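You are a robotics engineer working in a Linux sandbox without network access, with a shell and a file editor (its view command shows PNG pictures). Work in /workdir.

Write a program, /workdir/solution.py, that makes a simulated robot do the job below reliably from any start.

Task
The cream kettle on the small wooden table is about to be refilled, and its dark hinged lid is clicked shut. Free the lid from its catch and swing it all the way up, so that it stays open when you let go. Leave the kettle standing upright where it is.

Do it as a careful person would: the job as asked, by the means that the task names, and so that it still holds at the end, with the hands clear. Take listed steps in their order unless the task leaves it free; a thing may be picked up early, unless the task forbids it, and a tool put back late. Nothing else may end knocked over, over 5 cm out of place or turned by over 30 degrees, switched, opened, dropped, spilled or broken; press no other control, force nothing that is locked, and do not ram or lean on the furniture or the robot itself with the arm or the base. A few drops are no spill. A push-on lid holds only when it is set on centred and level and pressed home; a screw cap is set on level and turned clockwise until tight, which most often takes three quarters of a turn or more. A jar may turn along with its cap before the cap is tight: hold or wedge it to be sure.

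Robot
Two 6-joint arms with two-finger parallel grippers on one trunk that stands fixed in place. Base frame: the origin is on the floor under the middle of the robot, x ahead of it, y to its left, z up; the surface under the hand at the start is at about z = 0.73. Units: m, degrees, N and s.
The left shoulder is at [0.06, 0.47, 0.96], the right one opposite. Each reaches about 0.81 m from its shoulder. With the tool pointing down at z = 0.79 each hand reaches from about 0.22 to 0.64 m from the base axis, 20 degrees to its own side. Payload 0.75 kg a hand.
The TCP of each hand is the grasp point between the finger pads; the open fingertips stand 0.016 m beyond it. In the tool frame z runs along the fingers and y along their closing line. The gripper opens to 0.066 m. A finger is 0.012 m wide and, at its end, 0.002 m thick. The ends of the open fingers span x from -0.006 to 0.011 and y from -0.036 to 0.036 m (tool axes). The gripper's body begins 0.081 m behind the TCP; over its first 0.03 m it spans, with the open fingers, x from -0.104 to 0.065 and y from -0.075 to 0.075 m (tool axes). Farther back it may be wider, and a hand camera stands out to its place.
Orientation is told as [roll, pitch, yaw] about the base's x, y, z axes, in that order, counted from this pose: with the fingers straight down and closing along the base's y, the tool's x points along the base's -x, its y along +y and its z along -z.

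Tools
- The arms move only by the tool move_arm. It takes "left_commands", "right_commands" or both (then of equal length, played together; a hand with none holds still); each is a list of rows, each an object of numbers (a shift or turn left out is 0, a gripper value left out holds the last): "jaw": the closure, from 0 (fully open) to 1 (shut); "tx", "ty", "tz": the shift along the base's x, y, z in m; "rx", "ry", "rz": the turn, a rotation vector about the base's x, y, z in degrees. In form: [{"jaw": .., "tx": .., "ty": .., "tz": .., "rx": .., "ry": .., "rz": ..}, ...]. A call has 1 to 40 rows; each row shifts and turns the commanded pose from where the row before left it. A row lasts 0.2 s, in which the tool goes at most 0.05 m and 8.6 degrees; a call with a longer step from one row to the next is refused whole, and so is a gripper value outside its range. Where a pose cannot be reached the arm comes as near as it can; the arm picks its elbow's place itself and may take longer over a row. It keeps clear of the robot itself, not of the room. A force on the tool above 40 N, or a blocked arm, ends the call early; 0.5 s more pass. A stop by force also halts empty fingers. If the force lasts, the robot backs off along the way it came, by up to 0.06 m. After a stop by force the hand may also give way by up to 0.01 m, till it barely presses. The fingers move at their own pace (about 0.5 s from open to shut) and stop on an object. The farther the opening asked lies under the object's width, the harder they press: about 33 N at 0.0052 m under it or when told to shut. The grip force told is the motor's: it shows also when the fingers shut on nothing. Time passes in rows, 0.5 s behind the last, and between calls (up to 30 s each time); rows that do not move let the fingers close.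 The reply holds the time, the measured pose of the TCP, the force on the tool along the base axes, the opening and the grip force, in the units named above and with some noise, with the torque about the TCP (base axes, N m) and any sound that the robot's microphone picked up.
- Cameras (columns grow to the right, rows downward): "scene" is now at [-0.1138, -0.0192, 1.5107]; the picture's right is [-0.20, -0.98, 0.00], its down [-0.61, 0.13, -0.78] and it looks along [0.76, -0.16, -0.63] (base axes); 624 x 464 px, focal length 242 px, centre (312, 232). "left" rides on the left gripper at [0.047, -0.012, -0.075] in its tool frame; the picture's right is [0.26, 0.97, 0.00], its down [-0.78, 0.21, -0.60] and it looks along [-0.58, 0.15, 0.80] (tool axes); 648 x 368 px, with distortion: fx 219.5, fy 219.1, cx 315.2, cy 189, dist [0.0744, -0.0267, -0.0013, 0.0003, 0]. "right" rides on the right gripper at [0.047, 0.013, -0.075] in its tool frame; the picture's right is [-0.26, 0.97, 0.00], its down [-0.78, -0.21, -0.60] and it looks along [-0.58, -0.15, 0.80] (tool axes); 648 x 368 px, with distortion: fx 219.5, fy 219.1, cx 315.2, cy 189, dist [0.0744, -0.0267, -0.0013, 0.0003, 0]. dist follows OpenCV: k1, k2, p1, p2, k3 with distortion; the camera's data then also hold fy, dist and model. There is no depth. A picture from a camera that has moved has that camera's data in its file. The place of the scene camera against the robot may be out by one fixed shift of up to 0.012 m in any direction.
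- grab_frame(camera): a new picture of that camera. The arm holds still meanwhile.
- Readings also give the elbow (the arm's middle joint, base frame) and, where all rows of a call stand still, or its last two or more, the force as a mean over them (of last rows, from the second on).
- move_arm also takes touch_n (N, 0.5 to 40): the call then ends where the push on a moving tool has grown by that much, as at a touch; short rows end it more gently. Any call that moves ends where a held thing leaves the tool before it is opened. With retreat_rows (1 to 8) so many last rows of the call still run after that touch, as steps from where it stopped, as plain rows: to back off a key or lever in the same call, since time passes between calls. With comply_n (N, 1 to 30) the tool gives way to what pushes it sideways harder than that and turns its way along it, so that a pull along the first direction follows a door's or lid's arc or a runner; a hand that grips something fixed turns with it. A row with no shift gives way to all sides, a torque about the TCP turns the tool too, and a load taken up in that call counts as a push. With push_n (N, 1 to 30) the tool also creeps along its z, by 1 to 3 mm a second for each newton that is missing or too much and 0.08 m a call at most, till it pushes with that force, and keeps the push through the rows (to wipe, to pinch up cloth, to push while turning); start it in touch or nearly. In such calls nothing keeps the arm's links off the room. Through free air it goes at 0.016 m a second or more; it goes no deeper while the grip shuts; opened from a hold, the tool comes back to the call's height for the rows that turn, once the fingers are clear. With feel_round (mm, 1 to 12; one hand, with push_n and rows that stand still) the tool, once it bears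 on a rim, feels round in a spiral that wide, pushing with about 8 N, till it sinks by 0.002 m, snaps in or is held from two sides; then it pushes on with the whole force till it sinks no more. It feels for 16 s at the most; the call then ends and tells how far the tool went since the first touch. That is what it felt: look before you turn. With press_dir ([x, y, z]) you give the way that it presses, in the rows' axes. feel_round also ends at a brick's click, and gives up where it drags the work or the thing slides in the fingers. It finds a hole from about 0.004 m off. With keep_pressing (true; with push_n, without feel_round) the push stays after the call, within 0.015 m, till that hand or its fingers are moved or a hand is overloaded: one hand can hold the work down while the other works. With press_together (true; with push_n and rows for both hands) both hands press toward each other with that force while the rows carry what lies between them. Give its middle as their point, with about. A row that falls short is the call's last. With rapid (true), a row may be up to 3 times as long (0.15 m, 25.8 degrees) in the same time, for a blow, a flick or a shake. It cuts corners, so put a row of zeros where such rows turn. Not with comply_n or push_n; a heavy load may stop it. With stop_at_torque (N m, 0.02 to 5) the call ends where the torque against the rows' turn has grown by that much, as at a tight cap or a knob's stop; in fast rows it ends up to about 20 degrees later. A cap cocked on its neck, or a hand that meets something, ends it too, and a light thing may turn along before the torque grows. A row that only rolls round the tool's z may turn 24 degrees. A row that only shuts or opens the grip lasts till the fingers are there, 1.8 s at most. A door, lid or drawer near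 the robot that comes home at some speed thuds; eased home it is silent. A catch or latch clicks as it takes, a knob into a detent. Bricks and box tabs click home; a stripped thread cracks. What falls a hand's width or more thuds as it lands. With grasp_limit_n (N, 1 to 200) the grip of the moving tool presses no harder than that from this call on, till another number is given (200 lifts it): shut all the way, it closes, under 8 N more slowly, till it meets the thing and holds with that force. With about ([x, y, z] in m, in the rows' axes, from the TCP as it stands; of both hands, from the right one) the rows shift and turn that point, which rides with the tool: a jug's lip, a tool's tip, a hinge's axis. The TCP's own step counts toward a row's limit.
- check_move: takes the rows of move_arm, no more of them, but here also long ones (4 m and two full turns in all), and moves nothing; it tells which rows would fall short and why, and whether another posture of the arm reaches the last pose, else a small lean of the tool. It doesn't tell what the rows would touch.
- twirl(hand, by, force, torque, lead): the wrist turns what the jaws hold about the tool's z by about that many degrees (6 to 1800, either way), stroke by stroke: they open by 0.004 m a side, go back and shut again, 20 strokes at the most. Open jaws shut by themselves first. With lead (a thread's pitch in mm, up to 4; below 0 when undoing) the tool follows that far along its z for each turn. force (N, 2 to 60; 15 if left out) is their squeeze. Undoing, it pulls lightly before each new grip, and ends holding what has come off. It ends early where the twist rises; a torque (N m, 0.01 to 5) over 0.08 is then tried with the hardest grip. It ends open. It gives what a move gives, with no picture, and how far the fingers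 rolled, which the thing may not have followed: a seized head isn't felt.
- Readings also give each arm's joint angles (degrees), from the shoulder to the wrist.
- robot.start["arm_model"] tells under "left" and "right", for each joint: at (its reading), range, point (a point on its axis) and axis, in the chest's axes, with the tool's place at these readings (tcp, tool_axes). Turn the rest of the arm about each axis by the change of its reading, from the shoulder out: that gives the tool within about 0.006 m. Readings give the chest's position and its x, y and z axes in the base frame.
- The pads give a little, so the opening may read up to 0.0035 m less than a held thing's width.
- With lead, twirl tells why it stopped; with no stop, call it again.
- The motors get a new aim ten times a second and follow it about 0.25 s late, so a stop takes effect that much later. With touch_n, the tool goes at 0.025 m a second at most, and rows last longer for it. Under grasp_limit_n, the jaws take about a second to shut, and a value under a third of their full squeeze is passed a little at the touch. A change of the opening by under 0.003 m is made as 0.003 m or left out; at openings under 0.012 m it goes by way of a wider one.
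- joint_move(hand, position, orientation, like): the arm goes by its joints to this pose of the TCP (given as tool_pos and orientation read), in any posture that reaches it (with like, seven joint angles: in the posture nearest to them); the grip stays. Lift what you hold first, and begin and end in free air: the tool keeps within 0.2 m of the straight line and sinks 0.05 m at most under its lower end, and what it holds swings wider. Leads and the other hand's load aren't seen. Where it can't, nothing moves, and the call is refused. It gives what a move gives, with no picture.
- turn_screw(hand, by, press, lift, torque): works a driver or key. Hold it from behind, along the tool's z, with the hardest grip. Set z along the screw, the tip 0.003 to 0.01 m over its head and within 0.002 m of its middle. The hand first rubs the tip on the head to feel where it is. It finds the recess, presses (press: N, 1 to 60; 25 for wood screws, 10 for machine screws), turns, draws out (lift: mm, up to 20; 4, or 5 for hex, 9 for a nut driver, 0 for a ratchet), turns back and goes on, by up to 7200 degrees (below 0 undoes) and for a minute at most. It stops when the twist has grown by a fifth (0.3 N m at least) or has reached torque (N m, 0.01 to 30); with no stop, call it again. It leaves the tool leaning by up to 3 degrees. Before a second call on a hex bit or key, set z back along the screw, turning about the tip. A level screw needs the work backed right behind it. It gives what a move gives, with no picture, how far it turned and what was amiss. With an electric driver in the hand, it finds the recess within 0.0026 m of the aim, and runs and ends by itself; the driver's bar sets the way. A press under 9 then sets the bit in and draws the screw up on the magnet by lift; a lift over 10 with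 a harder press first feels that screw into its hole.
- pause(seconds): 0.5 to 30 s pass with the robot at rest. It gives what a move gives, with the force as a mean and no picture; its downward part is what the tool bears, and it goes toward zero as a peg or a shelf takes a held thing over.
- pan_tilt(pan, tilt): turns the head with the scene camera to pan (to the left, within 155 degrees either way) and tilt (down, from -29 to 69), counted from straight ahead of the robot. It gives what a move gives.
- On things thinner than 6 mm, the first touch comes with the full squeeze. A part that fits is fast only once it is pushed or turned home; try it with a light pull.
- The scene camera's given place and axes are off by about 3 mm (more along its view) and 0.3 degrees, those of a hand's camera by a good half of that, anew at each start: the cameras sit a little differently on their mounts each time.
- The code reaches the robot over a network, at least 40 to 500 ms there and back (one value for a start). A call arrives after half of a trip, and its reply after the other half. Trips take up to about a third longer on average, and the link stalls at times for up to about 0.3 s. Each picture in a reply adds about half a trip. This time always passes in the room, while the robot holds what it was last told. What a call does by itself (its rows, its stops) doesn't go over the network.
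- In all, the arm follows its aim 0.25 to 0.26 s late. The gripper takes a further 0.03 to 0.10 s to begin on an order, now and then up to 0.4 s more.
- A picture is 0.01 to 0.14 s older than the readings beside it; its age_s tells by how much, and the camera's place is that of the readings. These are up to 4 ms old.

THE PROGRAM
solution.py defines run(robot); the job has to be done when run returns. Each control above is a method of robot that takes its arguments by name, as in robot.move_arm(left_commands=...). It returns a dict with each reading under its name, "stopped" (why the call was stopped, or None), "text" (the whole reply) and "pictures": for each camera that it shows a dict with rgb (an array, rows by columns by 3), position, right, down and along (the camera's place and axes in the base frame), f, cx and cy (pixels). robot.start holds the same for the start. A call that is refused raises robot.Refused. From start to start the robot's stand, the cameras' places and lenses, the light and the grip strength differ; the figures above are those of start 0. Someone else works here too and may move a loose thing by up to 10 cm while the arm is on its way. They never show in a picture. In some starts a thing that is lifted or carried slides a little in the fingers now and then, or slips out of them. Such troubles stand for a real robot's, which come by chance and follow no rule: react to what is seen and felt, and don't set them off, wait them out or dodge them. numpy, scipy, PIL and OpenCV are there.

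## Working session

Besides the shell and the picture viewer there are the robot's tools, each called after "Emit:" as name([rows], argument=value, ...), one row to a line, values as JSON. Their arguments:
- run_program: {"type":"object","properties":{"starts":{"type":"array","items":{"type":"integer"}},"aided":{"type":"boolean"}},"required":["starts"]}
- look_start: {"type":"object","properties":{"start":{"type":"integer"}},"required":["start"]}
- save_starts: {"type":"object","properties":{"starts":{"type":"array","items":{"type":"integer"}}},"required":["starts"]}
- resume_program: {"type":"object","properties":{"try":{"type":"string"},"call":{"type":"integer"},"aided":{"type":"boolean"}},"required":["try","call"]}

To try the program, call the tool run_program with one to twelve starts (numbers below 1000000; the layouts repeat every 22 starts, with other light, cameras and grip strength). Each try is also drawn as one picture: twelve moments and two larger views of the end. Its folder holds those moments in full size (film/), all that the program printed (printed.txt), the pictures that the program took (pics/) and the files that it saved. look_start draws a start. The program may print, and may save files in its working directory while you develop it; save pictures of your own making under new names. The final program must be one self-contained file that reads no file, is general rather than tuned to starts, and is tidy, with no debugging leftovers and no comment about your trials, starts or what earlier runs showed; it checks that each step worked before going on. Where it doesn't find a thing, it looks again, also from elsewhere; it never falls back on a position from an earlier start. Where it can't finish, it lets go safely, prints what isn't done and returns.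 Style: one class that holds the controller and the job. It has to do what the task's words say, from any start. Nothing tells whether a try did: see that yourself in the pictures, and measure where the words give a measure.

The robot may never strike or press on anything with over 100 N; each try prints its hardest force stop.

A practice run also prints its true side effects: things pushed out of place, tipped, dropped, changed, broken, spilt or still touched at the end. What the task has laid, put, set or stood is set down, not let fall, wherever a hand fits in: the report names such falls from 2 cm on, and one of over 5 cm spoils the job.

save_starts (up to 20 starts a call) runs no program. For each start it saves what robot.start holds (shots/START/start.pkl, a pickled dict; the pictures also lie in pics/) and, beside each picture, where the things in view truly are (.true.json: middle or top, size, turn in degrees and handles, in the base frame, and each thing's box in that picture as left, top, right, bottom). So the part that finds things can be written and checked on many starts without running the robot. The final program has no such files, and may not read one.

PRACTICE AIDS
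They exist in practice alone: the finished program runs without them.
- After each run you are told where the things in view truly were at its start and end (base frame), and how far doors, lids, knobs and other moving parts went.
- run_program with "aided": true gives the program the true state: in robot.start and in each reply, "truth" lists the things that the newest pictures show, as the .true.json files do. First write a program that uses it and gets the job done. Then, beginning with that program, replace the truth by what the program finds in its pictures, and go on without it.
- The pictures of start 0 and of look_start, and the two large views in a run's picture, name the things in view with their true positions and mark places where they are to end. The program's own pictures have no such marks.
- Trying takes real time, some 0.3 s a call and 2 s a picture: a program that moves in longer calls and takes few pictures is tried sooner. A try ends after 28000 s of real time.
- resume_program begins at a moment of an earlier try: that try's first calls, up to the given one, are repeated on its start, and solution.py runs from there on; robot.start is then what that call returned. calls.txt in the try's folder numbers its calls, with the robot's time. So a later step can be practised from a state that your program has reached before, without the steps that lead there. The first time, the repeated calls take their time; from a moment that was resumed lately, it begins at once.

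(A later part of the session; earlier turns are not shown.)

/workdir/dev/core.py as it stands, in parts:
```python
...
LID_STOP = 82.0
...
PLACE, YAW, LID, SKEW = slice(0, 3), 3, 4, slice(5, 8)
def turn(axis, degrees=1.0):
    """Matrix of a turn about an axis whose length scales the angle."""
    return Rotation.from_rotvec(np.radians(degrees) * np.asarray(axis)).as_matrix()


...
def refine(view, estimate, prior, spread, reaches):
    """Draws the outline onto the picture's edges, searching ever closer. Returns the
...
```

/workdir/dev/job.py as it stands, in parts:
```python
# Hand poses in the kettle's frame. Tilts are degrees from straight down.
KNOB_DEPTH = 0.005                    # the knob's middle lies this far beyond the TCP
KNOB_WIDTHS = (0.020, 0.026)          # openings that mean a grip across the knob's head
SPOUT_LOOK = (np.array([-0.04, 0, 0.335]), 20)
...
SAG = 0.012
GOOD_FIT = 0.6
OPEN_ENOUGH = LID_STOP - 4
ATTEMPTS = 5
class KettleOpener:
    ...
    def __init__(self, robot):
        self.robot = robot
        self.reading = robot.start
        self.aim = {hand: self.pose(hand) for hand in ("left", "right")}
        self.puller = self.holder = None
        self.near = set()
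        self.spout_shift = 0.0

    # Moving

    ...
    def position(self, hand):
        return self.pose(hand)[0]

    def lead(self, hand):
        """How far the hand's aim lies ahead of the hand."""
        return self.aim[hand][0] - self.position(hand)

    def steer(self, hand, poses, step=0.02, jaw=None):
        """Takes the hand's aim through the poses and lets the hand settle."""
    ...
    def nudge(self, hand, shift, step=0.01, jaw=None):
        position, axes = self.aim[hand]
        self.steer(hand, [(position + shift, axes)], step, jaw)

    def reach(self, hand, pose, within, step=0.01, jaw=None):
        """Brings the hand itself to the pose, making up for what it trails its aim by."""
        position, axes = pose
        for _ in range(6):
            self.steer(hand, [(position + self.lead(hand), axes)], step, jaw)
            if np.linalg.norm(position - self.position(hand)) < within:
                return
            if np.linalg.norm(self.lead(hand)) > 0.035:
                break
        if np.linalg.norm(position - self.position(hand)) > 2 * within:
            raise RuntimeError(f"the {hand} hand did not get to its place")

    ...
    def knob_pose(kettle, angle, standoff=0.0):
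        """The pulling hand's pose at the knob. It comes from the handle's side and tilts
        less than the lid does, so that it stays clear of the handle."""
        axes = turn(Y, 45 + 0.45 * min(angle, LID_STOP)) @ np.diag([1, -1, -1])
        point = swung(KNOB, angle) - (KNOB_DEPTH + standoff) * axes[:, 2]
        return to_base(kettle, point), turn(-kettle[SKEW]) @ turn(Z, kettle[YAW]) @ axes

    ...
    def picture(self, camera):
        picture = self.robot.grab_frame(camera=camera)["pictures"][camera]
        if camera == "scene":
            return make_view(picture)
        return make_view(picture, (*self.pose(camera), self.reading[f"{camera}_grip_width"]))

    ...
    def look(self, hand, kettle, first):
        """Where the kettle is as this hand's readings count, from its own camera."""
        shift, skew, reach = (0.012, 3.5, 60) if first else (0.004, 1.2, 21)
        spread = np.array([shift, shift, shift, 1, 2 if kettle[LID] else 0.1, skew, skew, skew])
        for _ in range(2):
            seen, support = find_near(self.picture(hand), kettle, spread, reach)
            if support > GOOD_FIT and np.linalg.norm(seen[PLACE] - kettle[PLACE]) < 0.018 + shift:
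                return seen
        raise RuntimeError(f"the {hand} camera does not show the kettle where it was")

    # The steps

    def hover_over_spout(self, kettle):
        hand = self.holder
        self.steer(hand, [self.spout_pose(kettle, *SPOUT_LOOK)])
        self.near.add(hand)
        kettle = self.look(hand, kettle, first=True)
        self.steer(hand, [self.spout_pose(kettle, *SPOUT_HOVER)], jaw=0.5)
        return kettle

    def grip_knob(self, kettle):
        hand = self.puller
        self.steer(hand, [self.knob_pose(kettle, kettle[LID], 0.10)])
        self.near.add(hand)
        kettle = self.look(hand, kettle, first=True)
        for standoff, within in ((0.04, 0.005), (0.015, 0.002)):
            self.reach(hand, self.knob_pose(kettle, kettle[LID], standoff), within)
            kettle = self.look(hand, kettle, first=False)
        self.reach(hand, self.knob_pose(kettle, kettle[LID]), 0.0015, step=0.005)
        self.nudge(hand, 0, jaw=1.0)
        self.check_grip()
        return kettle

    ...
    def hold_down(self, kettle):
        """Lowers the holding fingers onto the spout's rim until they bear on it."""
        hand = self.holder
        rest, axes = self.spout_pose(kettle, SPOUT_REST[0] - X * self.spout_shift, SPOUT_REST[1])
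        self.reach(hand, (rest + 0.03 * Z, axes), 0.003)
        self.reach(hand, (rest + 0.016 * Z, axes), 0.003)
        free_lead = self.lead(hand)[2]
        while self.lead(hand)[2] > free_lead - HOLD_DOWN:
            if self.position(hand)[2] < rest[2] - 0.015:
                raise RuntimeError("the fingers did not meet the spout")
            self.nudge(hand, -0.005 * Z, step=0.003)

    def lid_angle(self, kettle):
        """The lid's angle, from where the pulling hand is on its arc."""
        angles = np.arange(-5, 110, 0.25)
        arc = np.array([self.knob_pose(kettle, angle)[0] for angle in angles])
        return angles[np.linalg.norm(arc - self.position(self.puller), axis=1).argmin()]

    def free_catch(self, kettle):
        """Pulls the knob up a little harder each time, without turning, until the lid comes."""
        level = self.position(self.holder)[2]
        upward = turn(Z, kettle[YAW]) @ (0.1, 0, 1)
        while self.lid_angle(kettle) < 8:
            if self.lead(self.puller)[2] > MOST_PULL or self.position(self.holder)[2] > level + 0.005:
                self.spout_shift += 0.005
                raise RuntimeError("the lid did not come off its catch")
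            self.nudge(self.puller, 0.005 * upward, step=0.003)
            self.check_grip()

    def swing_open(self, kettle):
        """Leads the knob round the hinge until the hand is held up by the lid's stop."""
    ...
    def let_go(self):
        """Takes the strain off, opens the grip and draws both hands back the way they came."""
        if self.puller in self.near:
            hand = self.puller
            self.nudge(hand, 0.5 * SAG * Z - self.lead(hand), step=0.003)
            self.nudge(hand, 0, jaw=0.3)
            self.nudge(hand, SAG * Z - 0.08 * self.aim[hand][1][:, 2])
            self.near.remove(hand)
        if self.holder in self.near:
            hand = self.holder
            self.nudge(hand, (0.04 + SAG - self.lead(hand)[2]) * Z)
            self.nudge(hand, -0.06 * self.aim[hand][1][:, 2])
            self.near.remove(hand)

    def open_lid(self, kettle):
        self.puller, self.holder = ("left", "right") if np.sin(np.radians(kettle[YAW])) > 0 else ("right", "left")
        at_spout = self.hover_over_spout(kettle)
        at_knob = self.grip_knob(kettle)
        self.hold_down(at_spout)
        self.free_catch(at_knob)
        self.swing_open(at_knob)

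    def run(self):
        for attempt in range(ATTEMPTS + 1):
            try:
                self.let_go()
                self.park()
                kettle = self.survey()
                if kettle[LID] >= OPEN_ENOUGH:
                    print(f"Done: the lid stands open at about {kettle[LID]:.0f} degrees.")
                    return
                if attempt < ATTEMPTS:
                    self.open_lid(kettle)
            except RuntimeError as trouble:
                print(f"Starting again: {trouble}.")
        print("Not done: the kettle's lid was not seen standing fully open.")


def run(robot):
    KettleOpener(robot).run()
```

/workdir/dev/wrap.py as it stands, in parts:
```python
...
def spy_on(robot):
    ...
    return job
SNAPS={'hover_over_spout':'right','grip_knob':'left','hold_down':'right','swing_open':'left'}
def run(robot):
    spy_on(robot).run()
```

View /workdir/dev/v.png

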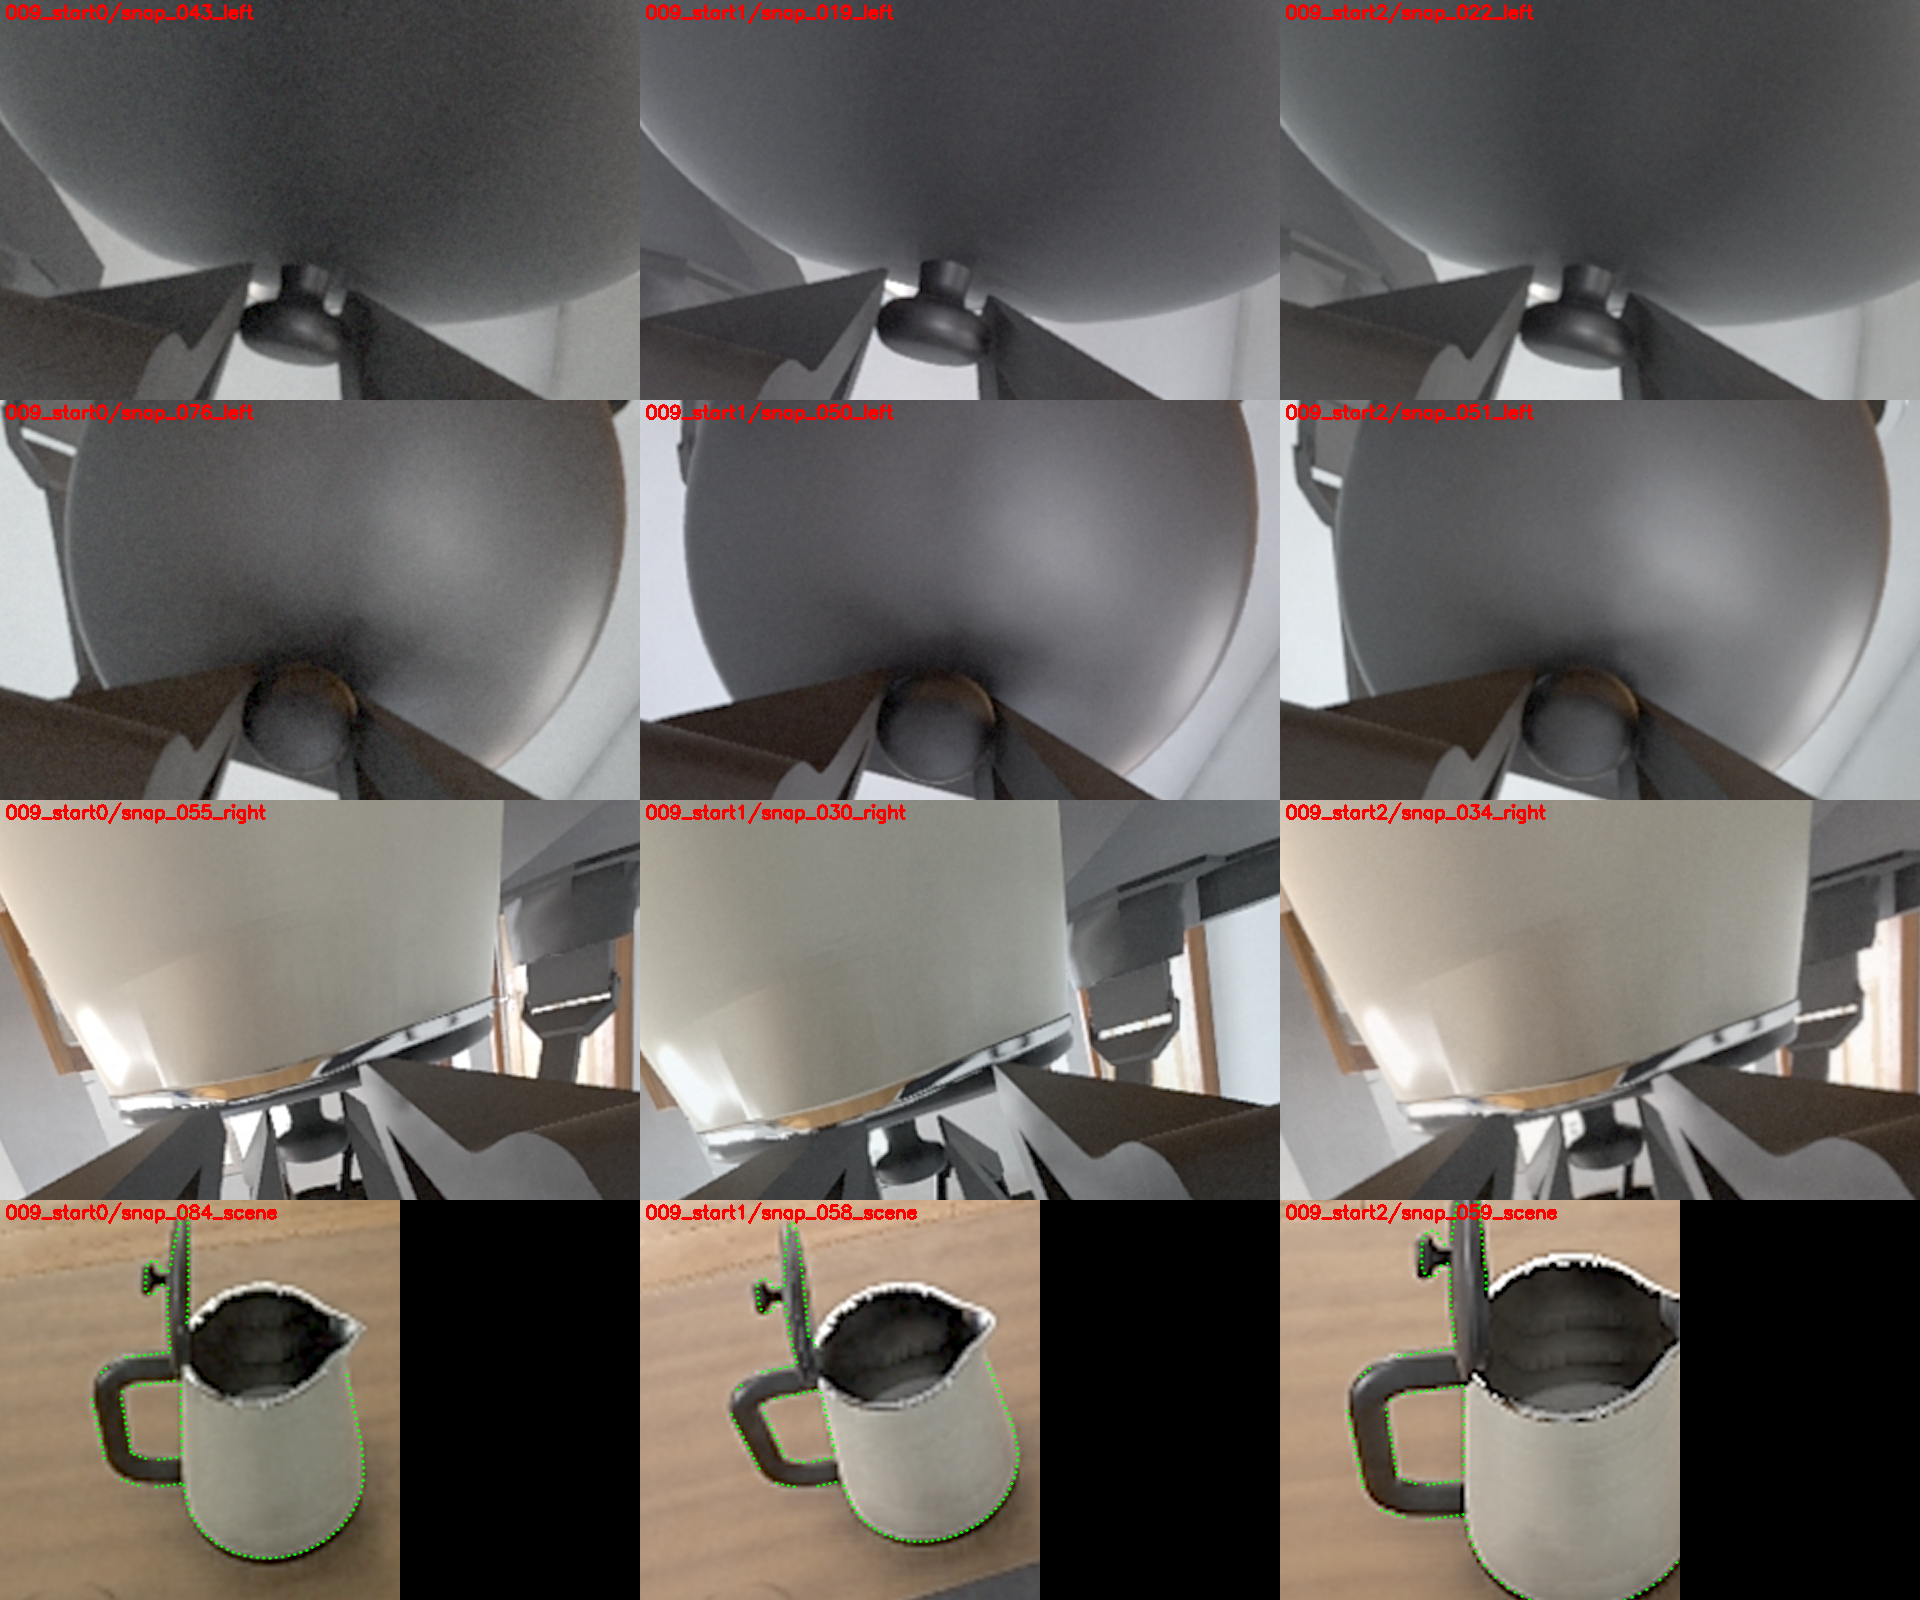

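```bash
cd /workdir; python3 - <<'E'
s=open('dev/job.py').read()
def rep(a,b):
    global s
    assert s.count(a)==1,a
    s=s.replace(a,b)
rep("KNOB_DEPTH = 0.005 ","KNOB_DEPTH = 0.007 ")
rep("KNOB_WIDTHS = (0.020, 0.026)","KNOB_WIDTHS = (0.018, 0.026)")
rep("OPEN_ENOUGH = LID_STOP - 4","OPEN_ENOUGH = LID_STOP - 7")
rep("        self.spout_shift = 0.0\n","        self.spout_shift = 0.0\n        self.felt_stop = False\n")
rep('''        for _ in range(6):
            self.steer(hand, [(position + self.lead(hand), axes)], step, jaw)
            if np.linalg.norm(position - self.position(hand)) < within:
                return
            if np.linalg.norm(self.lead(hand)) > 0.035:
                break
        if np.linalg.norm(position - self.position(hand)) > 2 * within:
''','''        for _ in range(2):
            self.steer(hand, [(position + self.lead(hand), axes)], step)
            miss = np.linalg.norm(position - self.position(hand))
            if miss < within:
                return
        if miss > 2 * within:
''')
rep("within, step=0.01, jaw=None):","within, step=0.01):")
rep("spread = np.array([shift, shift, shift, 1, 2 if kettle[LID] else 0.1, skew, skew, skew])","spread = np.array([shift, shift, shift, 0.2, 2 if kettle[LID] > 3 else 0.1, skew, skew, skew])")
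rep('''        for standoff, within in ((0.04, 0.005), (0.015, 0.002)):
            self.reach(hand, self.knob_pose(kettle, kettle[LID], standoff), within)
            kettle = self.look(hand, kettle, first=False)
        self.reach(hand, self.knob_pose(kettle, kettle[LID]), 0.0015, step=0.005)
''','''        for standoff in (0.045, 0.02):
            self.reach(hand, self.knob_pose(kettle, kettle[LID], standoff), 0.008)
            kettle = self.look(hand, kettle, first=False)
        for standoff, within in ((0.009, 0.005), (0, 0.003)):
            self.reach(hand, self.knob_pose(kettle, kettle[LID], standoff), within, step=0.004)
''')
rep('''        self.reach(hand, (rest + 0.03 * Z, axes), 0.003)
        self.reach(hand, (rest + 0.016 * Z, axes), 0.003)
''','''        for height in (0.035, 0.025, 0.016):
            self.reach(hand, (rest + height * Z, axes), 0.006)
''')
rep('''        upward = turn(Z, kettle[YAW]) @ (0.1, 0, 1)
        while self.lid_angle(kettle) < 8:
''','''        upward = turn(Z, kettle[YAW]) @ (0.15, 0, 1)
        shut = self.position(self.puller)[2]
        while self.position(self.puller)[2] < shut + 0.004:
''')
rep('''        self.free_catch(at_knob)
        self.swing_open(at_knob)
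''','''        if at_knob[LID] < 3:
            self.free_catch(at_knob)
        self.swing_open(at_knob)
        self.felt_stop = True
''')
rep('''        self.hold_down(at_spout)
''','''        self.check_unmoved(kettle)
        self.hold_down(at_spout)
''')
rep('''    # The steps
''','''    def check_unmoved(self, kettle):
        spread = np.array([0.02, 0.02, 0.001, 1, 1, 0.01, 0.01, 0.01])
        seen, support = refine(self.picture("scene"), kettle, kettle, spread, (8, 5, 3))
        print('UNMOVED', (seen-kettle)[:3]*1000, round(support,2))
        if support < 0.4 or np.linalg.norm(seen[PLACE] - kettle[PLACE]) > 0.008:
            raise RuntimeError("the kettle has been moved")

    # The steps
''')
rep("if kettle[LID] >= OPEN_ENOUGH:","if self.felt_stop and kettle[LID] >= OPEN_ENOUGH:")
rep('''        self.puller, self.holder = (''','''        self.felt_stop = False
        self.puller, self.holder = (''')
rep('''            self.nudge(hand, 0.5 * SAG * Z - self.lead(hand), step=0.003)
            self.nudge(hand, 0, jaw=0.3)
''','''            if self.reading[f"{hand}_grip_width"] < KNOB_WIDTHS[1]:
                self.nudge(hand, 0.5 * SAG * Z - self.lead(hand), step=0.003)
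                self.nudge(hand, 0, jaw=0.3)
''')
open('dev/job.py','w').write(s)
w=open('dev/wrap.py').read()
w=w.replace("SNAPS={'hover_over_spout':'right','grip_knob':'left','hold_down':'right','swing_open':'left'}","SNAPS={'grip_knob':'left','hold_down':'right'}")
w=w.replace("    spy_on(robot).run()","""    r=robot.check_move(right_commands=[dict(tx=.1,ty=0.,tz=0.),dict(tx=.3,ty=.1)]); print({k:v for k,v in r.items()})
    r=robot.check_move(right_commands=[dict(tx=.05,ty=0.,tz=0.)]); print({k:v for k,v in r.items()})
    spy_on(robot).run()
    print('.'*2500)""")
open('dev/wrap.py','w').write(w)
E
cat > dev/build.sh <<'E'
cd /workdir; cat dev/vis.py dev/job.py > dev/core.py
if [ "$1" = final ]; then cp dev/core.py solution.py; else cat dev/core.py dev/wrap.py $1 > solution.py; fi
E
sed -i "s/    print('.'\*2500)//" dev/wrap.py; sh dev/build.sh; python3 -c "import ast;ast.parse(open('/workdir/solution.py').read())"
```

```text
(no output)
```

Emit:
run_program(starts=[3,4,5,6,7,8], aided=true)

```text
start 3: the program ran to its end; ended at 95 s after 59 calls; force stops 0; side effects: none; picture: runs/010_start3/film.png
truly, at the start (base frame, m): kettle lid middle [0.389, -0.032, 0.929], turned to -0.0 degrees (shut 0.0, open 82.0); kettle middle [0.389, -0.004, 0.828], turned 90.0 degrees
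truly, at the end (base frame, m): kettle lid middle [0.391, 0.02, 0.986], turned to 81.8 degrees (shut 0.0, open 82.0); kettle middle [0.392, -0.002, 0.828], turned 92.0 degrees
truly, parts that move: kettle lid turns from 0 (shut) to 82 (open) degrees: -0 at the start, -0 to 82 on the way, 81.8 at the end; kettle switch turns from 0 (shut) to 14 (open) degrees: -0 at the start, -0 to -0 on the way, 0 at the end
25  | lid 0.9 k [0.388, 0.0, 0.829] 92.0 1  
 38 l t58 [390.3 -38.  970.1] lead [-3.7 -6.9 33.4] F [  2   0 -11] w 0.0227  | lid 8.8 k [0.39, 0.0, 0.828] 93.0 0  
-- swing_open
 39 l t60 [389.7 -26.9 981.8] lead [-3.5 -1.4 17.7] F [ 17 -16  -2] w 0.0227  | lid 20.9 k [0.39, 0.0, 0.828] 93.0 0  
 40 l t62 [389.2 -15.1 992.3] lead [-2.9 -0.7 17.5] F [ 14 -14  -4] w 0.0227  | lid 32.9 k [0.39, 0.0, 0.828] 93.0 0  
 41 l t64 [ 388.    -0.8 1000.3] lead [-1.5 -0.5 16.9] F [ 14 -14  -5] w 0.0227  | lid 44.9 k [0.39, 0.0, 0.828] 93.0 0  
 42 l t66 [ 386.9   14.  1005.2] lead [-0.3  0.5 16.4] F [ 14 -12  -4] w 0.0225  | lid 56.8 k [0.39, 0.0, 0.828] 93.0 0  
 43 l t67 [ 385.3   30.4 1006.9] lead [ 1.4  0.6 15.6] F [ 13 -12  -6] w 0.0225  | lid 68.9 k [0.39, 0.0, 0.828] 93.0 0  
 44 l t69 [ 385.1   35.5 1006.7] lead [ 1.7 -0.4 15.5] F [ 9 -8 -6] w 0.0225  | lid 72.6 k [0.39, 0.0, 0.828] 93.0 0  
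 45 l t70 [ 384.8   39.1 1006.3] lead [ 2.   0.1 15.4] F [ 9 -9 -5] w 0.0225  | lid 75.3 k [0.39, 0.0, 0.828] 93.0 0  
 46 l t71 [ 384.3   43.3 1006.1] lead [ 2.5 -0.  14.9] F [ 5 -8 -5] w 0.0225  | lid 78.3 k [0.39, 0.0, 0.828] 93.0 0  
 47 l t72 [ 384.2   46.2 1005.7] lead [ 2.7  1.1 14.6] F [ 10 -11  -6] w 0.0225  | lid 80.5 k [0.39, 0.0, 0.828] 93.0 0  
 48 l t73 [ 384.1   48.6 1005.4] lead [ 2.8  2.7 13.9] F [ 13 -16  -6] w 0.0225  | lid 82.0 k [0.39, 0.0, 0.828] 93.0 0  
 49 l t74 [ 383.    49.9 1005.2] lead [ 4.   5.3 12.9] F [ 14 -20  -6] w 0.0225  | lid 82.0 k [0.39, 0.0, 0.828] 93.0 0  
-- let_go
 50 l t76 [ 382.5   49.7 1005.1] lead [0.5 0.2 6.1] F [ 14 -11  -4] w 0.0225  | lid 82.0 k [0.39, 0.001, 0.828] 94.0 0  
 51 l t78 [ 381.6   50.1 1004.1] lead [ 1.4 -0.2  7.1] F [ 8 -6 -2] w 0.0465  | lid 81.9 k [0.391, 0.0, 0.828] 94.0 0  
 52 l t81 [ 384.9  129.3 1026.3] lead [-0.8 -0.4  9.2] F [13 -8 -5] w 0.0465  | lid 81.9 k [0.391, 0.0, 0.828] 94.0 0  
 53 r t84 [384.4 -95.2 977.1] lead [ 2.9  3.4 14.1] F [-1  0 -9] w 0.033  | lid 81.8 k [0.392, -0.002, 0.828] 92.0 0  
 54 r t86 [ 385.6 -148.6 1001.6] lead [-1.  -0.2  8. ] F [12  7 -5] w 0.033  | lid 81.8 k [0.392, -0.002, 0.828] 92.0 0  
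 55 l t90 [ 317.7  255.1 1135.3] lead [ 2.3 -5.1 -5.3] F [-9  8 -9] w 0.0655  | lid 81.8 k [0.392, -0.002, 0.828] 92.0 0  
 56 r t95 [ 317.8 -252.8 1133.1] lead [ 2.2  2.8 -3.1] F [-10  -9  -9] w 0.066  | lid 81.8 k [0.392, -0.002, 0.828] 92.0 0  
 57 SEE scene [389.6 -40.9 736.4] [92.5 80.2 -0.   0.  -0. ] q 0.89 err [-4.  -8.   6.4]
Done: the lid stands open at about 80 degrees.

start 4: the program ran to its end; ended at 95 s after 54 calls; force stops 0; side effects: none; picture: runs/010_start4/film.png
truly, at the start (base frame, m): kettle lid middle [0.339, 0.018, 0.929], turned to -0.0 degrees (shut 0.0, open 82.0); kettle middle [0.339, 0.046, 0.828], turned 90.0 degrees; kettle switch middle [0.436, 0.07, 0.752], turned to -0.0 degrees (shut 0.0, open 14.0)
truly, at the end (base frame, m): kettle lid middle [0.346, 0.068, 0.986], turned to 81.8 degrees (shut 0.0, open 82.0); kettle middle [0.345, 0.046, 0.828], turned 87.0 degrees; kettle switch middle [0.443, 0.065, 0.752], turned to 0.0 degrees (shut 0.0, open 14.0)
truly, parts that move: kettle lid turns from 0 (shut) to 82 (open) degrees: -0 at the start, -0 to 82 on the way, 81.8 at the end; kettle switch turns from 0 (shut) to 14 (open) degrees: -0 at the start, -0 to -0 on the way, 0 at the end
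d 0.2 k [0.339, 0.046, 0.828] 90.0 0  
 33 l t55 [334.1   5.1 950.9] lead [ 4.1 -3.3 24.9] F [ -2  -3 -17] w 0.0228  | lid 0.2 k [0.339, 0.047, 0.828] 91.0 1  
 34 l t57 [335.9   6.5 959.1] lead [ 2.3 -4.  21.7] F [  0  -2 -10] w 0.0225  | lid 7.5 k [0.339, 0.046, 0.828] 91.0 0  
-- swing_open
 35 l t59 [332.4  16.4 976.8] lead [ 4.3  1.2 11.2] F [ 2 -8 -4] w 0.0225  | lid 23.0 k [0.339, 0.046, 0.828] 91.0 0  
 36 l t61 [331.4  26.8 987.1] lead [ 5.3  2.7 11.9] F [  7 -13  -2] w 0.0225  | lid 34.4 k [0.339, 0.046, 0.828] 91.0 0  
 37 l t63 [329.9  40.7 996.5] lead [ 6.9  2.8 10.8] F [  7 -12  -3] w 0.0225  | lid 47.2 k [0.339, 0.046, 0.828] 91.0 0  
 38 l t65 [ 328.9   55.9 1002.2] lead [ 8.   3.1 10.3] F [  6 -12  -3] w 0.0222  | lid 59.5 k [0.339, 0.046, 0.828] 91.0 0  
 39 l t67 [ 327.8   71.7 1004.6] lead [9.2 3.7 9.8] F [  4 -10  -3] w 0.0222  | lid 71.4 k [0.34, 0.046, 0.828] 91.0 0  
 40 l t68 [ 328.2   76.1 1004.9] lead [8.9 3.4 9.4] F [  2 -10  -3] w 0.0222  | lid 74.7 k [0.34, 0.047, 0.828] 90.0 0  
 41 l t70 [ 330.4   81.7 1004.7] lead [6.7 1.9 9.3] F [-2 -5 -4] w 0.0216  | lid 78.3 k [0.341, 0.048, 0.828] 89.0 0  
 42 l t71 [ 330.3   86.7 1004.3] lead [6.8 1.  9.2] F [ 1 -9 -2] w 0.0216  | lid 82.0 k [0.341, 0.048, 0.828] 89.0 0  
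 43 l t72 [ 329.4   88.1 1004.4] lead [7.8 3.7 8.4] F [  0 -16  -4] w 0.0216  | lid 82.0 k [0.341, 0.049, 0.828] 89.0 0  
 44 l t73 [ 329.2   90.2 1004.4] lead [8.  5.6 7.7] F [  2 -19  -5] w 0.0216  | lid 82.0 k [0.341, 0.049, 0.828] 89.0 1  
-- let_go
 45 l t75 [ 328.4   88.9 1004.5] lead [0.8 1.3 5.9] F [ 15 -15  -6] w 0.0216  | lid 82.0 k [0.341, 0.049, 0.828] 89.0 0  
 46 l t77 [ 328.1   90.6 1002.8] lead [ 1.1 -0.4  7.6] F [ 9 -7 -6] w 0.0465  | lid 81.9 k [0.342, 0.048, 0.828] 89.0 0  
 47 l t80 [ 335.1  168.9 1033. ] lead [-0.6 -0.4  4.9] F [12 -7 -5] w 0.0465  | lid 81.9 k [0.342, 0.048, 0.828] 89.0 0  
 48 r t83 [341.2 -54.8 980.3] lead [ 3.   3.6 16.6] F [-1  1 -9] w 0.033  | lid 81.8 k [0.345, 0.046, 0.828] 87.0 0  
 49 r t85 [ 344.  -109.1 1009.2] lead [-0.3  1.5  8.2] F [12 11 -4] w 0.033  | lid 81.8 k [0.345, 0.046, 0.828] 87.0 0  
 50 l t90 [ 318.2  252.2 1133. ] lead [ 1.8 -2.2 -3. ] F [ -9   8 -10] w 0.066  | lid 81.8 k [0.345, 0.046, 0.828] 87.0 0  
 51 r t94 [ 319. -255. 1134.] lead [ 1.  5. -4.] F [-10  -9 -11] w 0.066  | lid 81.8 k [0.345, 0.046, 0.828] 87.0 0  
 52 SEE scene [335.7  21.8 734.1] [87.1 78.2 -0.   0.   0. ] q 0.87 err [-8.2  6.7  4.1]
Done: the lid stands open at about 78 degrees.

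start 5: the program ran to its end; ended at 104 s after 55 calls; force stops 0; side effects: none; picture: runs/010_start5/film.png
truly, at the start (base frame, m): kettle lid middle [0.339, -0.032, 0.929], turned to -0.0 degrees (shut 0.0, open 82.0); kettle middle [0.339, -0.004, 0.828], turned 90.0 degrees; kettle switch middle [0.436, 0.02, 0.752], turned to -0.0 degrees (shut 0.0, open 14.0)
truly, at the end (base frame, m): kettle lid middle [0.344, 0.016, 0.986], turned to 81.9 degrees (shut 0.0, open 82.0); kettle middle [0.344, -0.006, 0.828], turned 88.0 degrees
truly, parts that move: kettle lid turns from 0 (shut) to 82 (open) degrees: -0 at the start, -0 to 82 on the way, 81.9 at the end; kettle switch turns from 0 (shut) to 14 (open) degrees: -0 at the start, -0 to -0 on the way, -0 at the end
4] lead [ 2.4 -1.5 23.8] F [  1  -3 -10] w 0.0224  | lid 5.6 k [0.339, -0.004, 0.828] 92.0 0  
-- swing_open
 35 l t65 [344.6 -30.5 985.9] lead [ 0.  -0.  11.2] F [ 16 -21   0] w 0.0224  | lid 20.8 k [0.339, -0.004, 0.828] 92.0 0  
 36 l t67 [345.2 -18.8 997.4] lead [-0.5 -0.3 11.1] F [ 16 -17   0] w 0.0224  | lid 32.6 k [0.339, -0.004, 0.828] 92.0 0  
 37 l t69 [ 345.6   -6.4 1005.7] lead [-0.8  1.  11.6] F [ 15 -16  -1] w 0.0221  | lid 43.7 k [0.339, -0.004, 0.828] 92.0 0  
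 38 l t71 [ 345.7    8.5 1011.8] lead [-0.9  1.4 11.3] F [ 12 -15  -2] w 0.0218  | lid 55.2 k [0.339, -0.004, 0.828] 92.0 0  
 39 l t73 [ 346.2   25.6 1014.6] lead [-1.3  0.5 11. ] F [ 12 -14  -2] w 0.0218  | lid 67.8 k [0.339, -0.004, 0.828] 92.0 0  
 40 l t75 [ 346.3   30.2 1014.9] lead [-1.4  0.  10.8] F [ 13 -13  -2] w 0.0218  | lid 70.9 k [0.339, -0.004, 0.828] 92.0 0  
 41 l t76 [ 346.2   34.5 1014.8] lead [-1.2 -0.1 10.8] F [ 14 -12  -4] w 0.0218  | lid 74.1 k [0.339, -0.004, 0.828] 92.0 0  
 42 l t78 [ 346.2   39.  1014.3] lead [-1.2 -0.5 11. ] F [ 10 -10  -4] w 0.0218  | lid 77.3 k [0.339, -0.004, 0.828] 92.0 0  
 43 l t79 [ 346.2   44.  1013.9] lead [-1.2 -1.4 10.9] F [ 9 -9 -5] w 0.0218  | lid 81.0 k [0.339, -0.004, 0.828] 92.0 0  
 44 l t81 [ 344.8   46.2 1013.8] lead [ 0.2  0.4 10.2] F [  8 -14  -3] w 0.0218  | lid 82.0 k [0.339, -0.004, 0.828] 92.0 0  
 45 l t82 [ 344.    47.  1013.9] lead [1.1 3.7 9.3] F [ 10 -19  -4] w 0.0218  | lid 82.0 k [0.338, -0.003, 0.828] 92.0 0  
-- let_go
 46 l t84 [ 343.9   47.1 1013.9] lead [ 0.1 -0.1  6. ] F [  8 -12  -2] w 0.0218  | lid 82.0 k [0.338, -0.003, 0.828] 93.0 0  
 47 l t86 [ 344.6   48.  1014.8] lead [-0.6 -1.   5.1] F [ 5 -5 -1] w 0.0456  | lid 81.8 k [0.339, -0.003, 0.828] 92.0 0  
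 48 l t89 [ 348.9  124.8 1033.5] lead [-2.8  1.5  9.1] F [12 -9 -4] w 0.0456  | lid 81.8 k [0.339, -0.003, 0.828] 92.0 0  
 49 r t92 [ 341.4 -107.   972.3] lead [ 3.   3.  12.7] F [ 0  1 -9] w 0.033  | lid 81.9 k [0.344, -0.006, 0.828] 88.0 0  
 50 r t94 [ 348.4 -159.8 1003.8] lead [-2.   0.9  5.3] F [11  7 -4] w 0.033  | lid 81.9 k [0.344, -0.006, 0.828] 88.0 0  
 51 l t99 [ 319.2  253.7 1131.9] lead [ 0.8 -3.7 -1.9] F [-11  10 -12] w 0.0656  | lid 81.9 k [0.344, -0.006, 0.828] 88.0 0  
 52 r t104 [ 321.  -251.2 1131.8] lead [-1.   1.2 -1.8] F [ -9  -9 -10] w 0.066  | lid 81.9 k [0.344, -0.006, 0.828] 88.0 0  
 53 SEE scene [332.2 -42.1 736.7] [89.2 79.7 -0.   0.  -0. ] q 0.88 err [-11.9  -5.1   6.7]
Done: the lid stands open at about 80 degrees.

start 6: the program ran to its end; ended at 291 s after 153 calls; force stops 3, the hardest at 40 N; side effects: none; picture: runs/010_start6/film.png
truly, at the start (base frame, m): kettle lid middle [0.389, -0.032, 0.929], turned to -0.0 degrees (shut 0.0, open 82.0); kettle middle [0.389, -0.004, 0.828], turned 90.0 degrees
truly, at the end (base frame, m): kettle lid middle [0.394, -0.015, 0.929], turned to -0.0 degrees (shut 0.0, open 82.0); kettle middle [0.39, 0.013, 0.828], turned 100.0 degrees
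truly, parts that move: kettle lid turns from 0 (shut) to 82 (open) degrees: -0 at the start, -0 to 0.1 on the way, -0 at the end; kettle switch turns from 0 (shut) to 14 (open) degrees: 0 at the start, 0 to 0 on the way, 0 at the end
.066  | lid -0.0 k [0.39, 0.013, 0.828] 100.0 0  ['stops so far: 3, the hardest at 40 N']
136 SEE hand [392.9 -11.3 764.7] [98.7 -0.  -7.1 -0.1 -0.8] q 0.88 err [-1.4  7.  34.7]
137 SEE hand [388.6  -9.  746.8] [98.7 -0.  -4.3 -1.9 -1. ] q 0.90 err [-5.7  9.3 16.8]
138 r t258 [ 419.1  -88.9 1088.5] lead [-17.6  -4.1 -81.7] F [6 4 3] w 0.033  | lid -0.0 k [0.39, 0.013, 0.828] 100.0 0  ['stops so far: 3, the hardest at 40 N']
-- grip_knob
139 l t262 [ 390.4   41.  1032.7] lead [-0.3  2.  -9.5] F [0 0 5] w 0.0657  | lid -0.0 k [0.39, 0.013, 0.828] 100.0 0  ['stops so far: 3, the hardest at 40 N']
140 SEE hand [395.1 -21.7 713.3] [98.7 -0.  -1.8  2.4  0.4] q 0.00 err [  0.9  -3.4 -16.7]
141 SEE hand [395.  -21.6 713.2] [98.7 -0.  -1.8  2.4  0.4] q 0.00 err [  0.8  -3.3 -16.8]
Starting again: the left camera does not show the kettle where it was.
-- let_go
142 l t265 [ 383.4   93.1 1081. ] lead [-1.9  5.8 10.8] F [ 1 -2 -8] w 0.0657  | lid -0.0 k [0.39, 0.013, 0.828] 100.0 0  ['stops so far: 3, the hardest at 40 N']
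143 r t269 [ 426.4  -84.9 1205.3] lead [-24.9  -8.1 -66. ] F [-1  0 -8] w 0.033  | lid -0.0 k [0.39, 0.013, 0.828] 100.0 0  ['stops so far: 3, the hardest at 40 N']
144 r t272 [ 436.7 -141.5 1224.1] lead [-25.   -8.5 -68.9] F [ 6  4 -2] w 0.033  | lid -0.0 k [0.39, 0.013, 0.828] 100.0 0  ['stops so far: 3, the hardest at 40 N']
145 l t275 [ 324.8  244.7 1128.9] lead [-4.8  5.3  1.1] F [ 1 -1 -6] w 0.0657  | lid -0.0 k [0.39, 0.013, 0.828] 100.0 0  ['stops so far: 3, the hardest at 40 N']
146 r t280 [ 335.7 -246.1 1217.3] lead [-15.7  -3.9 -87.3] F [-11 -11 -18] w 0.066  | lid -0.0 k [0.39, 0.013, 0.828] 100.0 0  ['stops so far: 3, the hardest at 40 N']
147 SEE scene [399.3 -18.3 725.9] [98.8  1.8 -0.   0.   0. ] q 0.87 err [ 5.  -0.  -4.1]
-- hover_over_spout
148 r t285 [ 422.3  -60.  1140.5] lead [-16.9   2.1 -79.6] F [-8 -7 -2] w 0.066  | lid -0.0 k [0.39, 0.013, 0.828] 100.0 0  ['stops so far: 3, the hardest at 40 N']
Starting again: the right arm stopped: out of reach.
-- let_go
149 l t287 [ 324.5  244.7 1131.7] lead [-4.5  5.3 -1.7] F [ 4 -3 -1] w 0.0657  | lid -0.0 k [0.39, 0.013, 0.828] 100.0 0  ['stops so far: 3, the hardest at 40 N']
150 r t291 [ 320.  -243.6 1130.9] lead [ 0.  -6.4 -0.9] F [13 11  9] w 0.066  | lid -0.0 k [0.39, 0.013, 0.828] 100.0 0  ['stops so far: 3, the hardest at 40 N']
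151 SEE scene [399.4 -18.3 725.7] [98.8  1.8 -0.   0.   0. ] q 0.87 err [ 5.1 -0.  -4.3]
Not done: the kettle's lid was not seen standing fully open.

start 7: the program ran to its end; ended at 107 s after 59 calls; force stops 0; side effects: none; picture: runs/010_start7/film.png
truly, at the start (base frame, m): kettle lid middle [0.339, 0.018, 0.929], turned to -0.0 degrees (shut 0.0, open 82.0); kettle middle [0.339, 0.046, 0.828], turned 90.0 degrees; kettle switch middle [0.436, 0.07, 0.752], turned to -0.0 degrees (shut 0.0, open 14.0)
truly, at the end (base frame, m): kettle lid middle [0.34, 0.072, 0.986], turned to 81.9 degrees (shut 0.0, open 82.0); kettle middle [0.34, 0.05, 0.828], turned 89.0 degrees; kettle switch middle [0.437, 0.073, 0.752], turned to 0.0 degrees (shut 0.0, open 14.0)
truly, parts that move: kettle lid turns from 0 (shut) to 82 (open) degrees: -0 at the start, -0 to 82 on the way, 81.9 at the end; kettle switch turns from 0 (shut) to 14 (open) degrees: -0 at the start, -0 to -0 on the way, 0 at the end
id 4.6 k [0.34, 0.051, 0.828] 91.0 0  
-- swing_open
 38 l t67 [339.6  18.9 975.5] lead [-1.1 -2.2 17.9] F [ 14 -12  -4] w 0.0227  | lid 16.3 k [0.34, 0.051, 0.828] 91.0 0  
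 39 l t69 [339.2  29.8 987.1] lead [-0.5 -1.2 17.3] F [ 11 -11  -5] w 0.0227  | lid 28.3 k [0.34, 0.051, 0.828] 91.0 0  
 40 l t71 [339.   42.  995.7] lead [-0.1  0.6 17.1] F [ 11 -12  -5] w 0.0227  | lid 39.4 k [0.34, 0.051, 0.828] 91.0 0  
 41 l t73 [ 338.4   57.5 1002.5] lead [ 0.7  0.5 15.6] F [ 11 -11  -6] w 0.0227  | lid 51.7 k [0.34, 0.051, 0.828] 91.0 0  
 42 l t75 [ 337.9   73.4 1005.7] lead [ 1.5  1.  14.3] F [13 -9 -6] w 0.0227  | lid 63.8 k [0.34, 0.051, 0.828] 91.0 0  
 43 l t77 [ 337.7   77.3 1005.9] lead [ 1.7  1.2 14.1] F [ 10 -10  -5] w 0.0227  | lid 66.5 k [0.34, 0.051, 0.828] 91.0 0  
 44 l t78 [ 337.5   81.7 1006.3] lead [ 2.   0.9 13.4] F [11 -8 -6] w 0.0227  | lid 69.9 k [0.34, 0.051, 0.828] 91.0 0  
 45 l t79 [ 337.2   87.  1006.3] lead [ 2.4 -0.3 13. ] F [ 5 -6 -5] w 0.0227  | lid 73.6 k [0.34, 0.051, 0.828] 91.0 0  
 46 l t81 [ 337.2   92.  1006. ] lead [ 2.4 -1.2 12.6] F [ 3 -4 -5] w 0.0227  | lid 77.3 k [0.34, 0.051, 0.828] 91.0 0  
 47 l t82 [ 336.9   95.  1005.8] lead [ 2.8 -0.2 12. ] F [ 5 -8 -6] w 0.0227  | lid 79.6 k [0.34, 0.051, 0.828] 91.0 0  
 48 l t84 [ 337.1   97.5 1005.3] lead [ 2.6  1.3 11.6] F [ 8 -8 -6] w 0.0227  | lid 81.4 k [0.34, 0.051, 0.828] 91.0 0  
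 49 l t85 [ 336.8   98.9 1005.2] lead [ 3.   3.8 10.5] F [  9 -16  -6] w 0.0227  | lid 82.0 k [0.34, 0.051, 0.828] 91.0 0  
-- let_go
 50 l t87 [ 336.5   98.9 1005. ] lead [0.3 0.  6.2] F [ 8 -8 -2] w 0.0227  | lid 82.0 k [0.34, 0.051, 0.828] 91.0 0  
 51 l t89 [ 336.1   99.1 1004.6] lead [ 0.7 -0.2  6.6] F [-1  1 -1] w 0.0456  | lid 81.9 k [0.34, 0.051, 0.828] 91.0 0  
 52 l t92 [ 341.3  177.  1029.4] lead [-2.4  0.9  6.4] F [10 -7 -5] w 0.0456  | lid 81.9 k [0.34, 0.051, 0.828] 91.0 0  
 53 r t95 [347.3 -56.9 959.2] lead [ 4.3  5.7 15.9] F [-1  0 -9] w 0.033  | lid 81.9 k [0.34, 0.05, 0.828] 89.0 0  
 54 r t98 [ 352.3 -107.8  992.9] lead [-0.5  1.5  6.1] F [14 10 -5] w 0.033  | lid 81.9 k [0.34, 0.05, 0.828] 89.0 0  
 55 l t102 [ 319.   251.5 1132.1] lead [ 1.  -1.5 -2.1] F [-9  8 -9] w 0.0658  | lid 81.9 k [0.34, 0.05, 0.828] 89.0 0  
 56 r t107 [ 318.5 -254.7 1137.1] lead [ 1.5  4.7 -7.1] F [-11  -9 -12] w 0.0661  | lid 81.9 k [0.34, 0.05, 0.828] 89.0 0  
 57 SEE scene [336.2  15.5 727.2] [89.5 78.3 -0.  -0.   0. ] q 0.85 err [-3.2 -3.5 -2.8]
Done: the lid stands open at about 78 degrees.

start 8: the program ran to its end; ended at 118 s after 58 calls; force stops 0; side effects: none; picture: runs/010_start8/film.png
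truly, at the start (base frame, m): kettle lid middle [0.339, -0.032, 0.929], turned to -0.0 degrees (shut 0.0, open 82.0); kettle middle [0.339, -0.004, 0.828], turned 90.0 degrees; kettle switch middle [0.436, 0.02, 0.752], turned to -0.0 degrees (shut 0.0, open 14.0)
truly, at the end (base frame, m): kettle lid middle [0.343, 0.017, 0.986], turned to 81.8 degrees (shut 0.0, open 82.0); kettle middle [0.343, -0.005, 0.828], turned 89.0 degrees
truly, parts that move: kettle lid turns from 0 (shut) to 82 (open) degrees: -0 at the start, -0 to 82 on the way, 81.8 at the end; kettle switch turns from 0 (shut) to 14 (open) degrees: -0 at the start, -0 to -0 on the way, -0 at the end
  
 37 l t73 [334.9 -35.8 949.8] lead [ 2.3 -6.9 37.4] F [ -4   2 -21] w 0.0226  | lid 0.8 k [0.339, -0.001, 0.829] 90.0 1  
 38 l t75 [336.4 -35.  952.4] lead [ 0.8 -6.9 39.8] F [  1  -3 -19] w 0.0226  | lid 3.2 k [0.339, -0.002, 0.829] 90.0 1  
-- swing_open
 39 l t78 [332.6 -26.5 973.6] lead [ 1.3 -1.5  9.4] F [ 16 -17   0] w 0.0226  | lid 23.9 k [0.34, -0.003, 0.828] 92.0 0  
 40 l t80 [330.5 -16.1 984.3] lead [ 3.6 -0.2  9.9] F [ 12 -16   0] w 0.0226  | lid 35.5 k [0.34, -0.003, 0.828] 92.0 0  
 41 l t82 [328.2  -3.3 993.2] lead [6.  0.8 9.6] F [  9 -14  -1] w 0.0226  | lid 47.8 k [0.34, -0.003, 0.828] 92.0 0  
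 42 l t84 [326.4  11.  999.1] lead [8.  1.9 9.3] F [  7 -14  -2] w 0.0226  | lid 59.8 k [0.34, -0.003, 0.828] 92.0 0  
 43 l t87 [ 324.7   27.4 1001.5] lead [9.9 1.8 9.1] F [  6 -13  -2] w 0.0226  | lid 72.6 k [0.34, -0.003, 0.828] 92.0 0  
 44 l t88 [ 324.3   31.3 1001.6] lead [10.4  2.   9. ] F [  6 -13  -2] w 0.0226  | lid 75.6 k [0.34, -0.003, 0.828] 92.0 0  
 45 l t90 [ 323.7   35.4 1001.6] lead [11.   2.   8.8] F [  6 -12  -2] w 0.0226  | lid 78.9 k [0.34, -0.002, 0.828] 92.0 0  
 46 l t91 [ 323.8   39.2 1001.2] lead [11.   2.4  8.8] F [  4 -11  -3] w 0.0226  | lid 81.9 k [0.34, -0.002, 0.828] 92.0 0  
 47 l t93 [ 323.1   41.1 1001.7] lead [11.7  4.5  7.7] F [  2 -19  -5] w 0.0226  | lid 82.0 k [0.34, -0.002, 0.828] 92.0 0  
 48 l t95 [ 322.2   43.3 1001.5] lead [12.6  6.4  7.2] F [  7 -23  -4] w 0.0226  | lid 82.0 k [0.34, -0.001, 0.828] 92.0 1  
-- let_go
 49 l t97 [ 320.7   43.1 1001.9] lead [1.5 0.2 5.6] F [ 18 -19  -5] w 0.0226  | lid 82.0 k [0.339, -0.001, 0.828] 92.0 1  
 50 l t99 [319.6  44.5 999.9] lead [ 2.6 -1.2  7.6] F [ 8 -9 -6] w 0.0459  | lid 81.9 k [0.34, -0.002, 0.828] 92.0 0  
 51 l t102 [ 324.8  122.5 1032.6] lead [ 0.8 -1.2  4.3] F [10 -9 -4] w 0.0459  | lid 81.9 k [0.34, -0.002, 0.828] 92.0 0  
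 52 r t105 [338.  -93.3 970.7] lead [ 4.3  3.6 12. ] F [-2 -2 -9] w 0.0329  | lid 81.8 k [0.343, -0.005, 0.828] 89.0 0  
 53 r t108 [ 347.1 -146.   999. ] lead [-0.7  0.2  4.7] F [12  8 -4] w 0.0329  | lid 81.8 k [0.343, -0.005, 0.828] 89.0 0  
 54 l t113 [ 316.9  254.6 1136.1] lead [ 3.1 -4.6 -6.1] F [ -9   8 -11] w 0.0659  | lid 81.8 k [0.343, -0.005, 0.828] 89.0 0  
 55 r t118 [ 317.6 -252.1 1132.5] lead [ 2.4  2.1 -2.5] F [-11  -9 -12] w 0.0659  | lid 81.8 k [0.343, -0.005, 0.828] 89.0 0  
 56 SEE scene [333.8 -43.4 737.3] [89.5 79.2 -0.  -0.  -0. ] q 0.89 err [-9.7 -7.4  7.3]
Done: the lid stands open at about 79 degrees.
```

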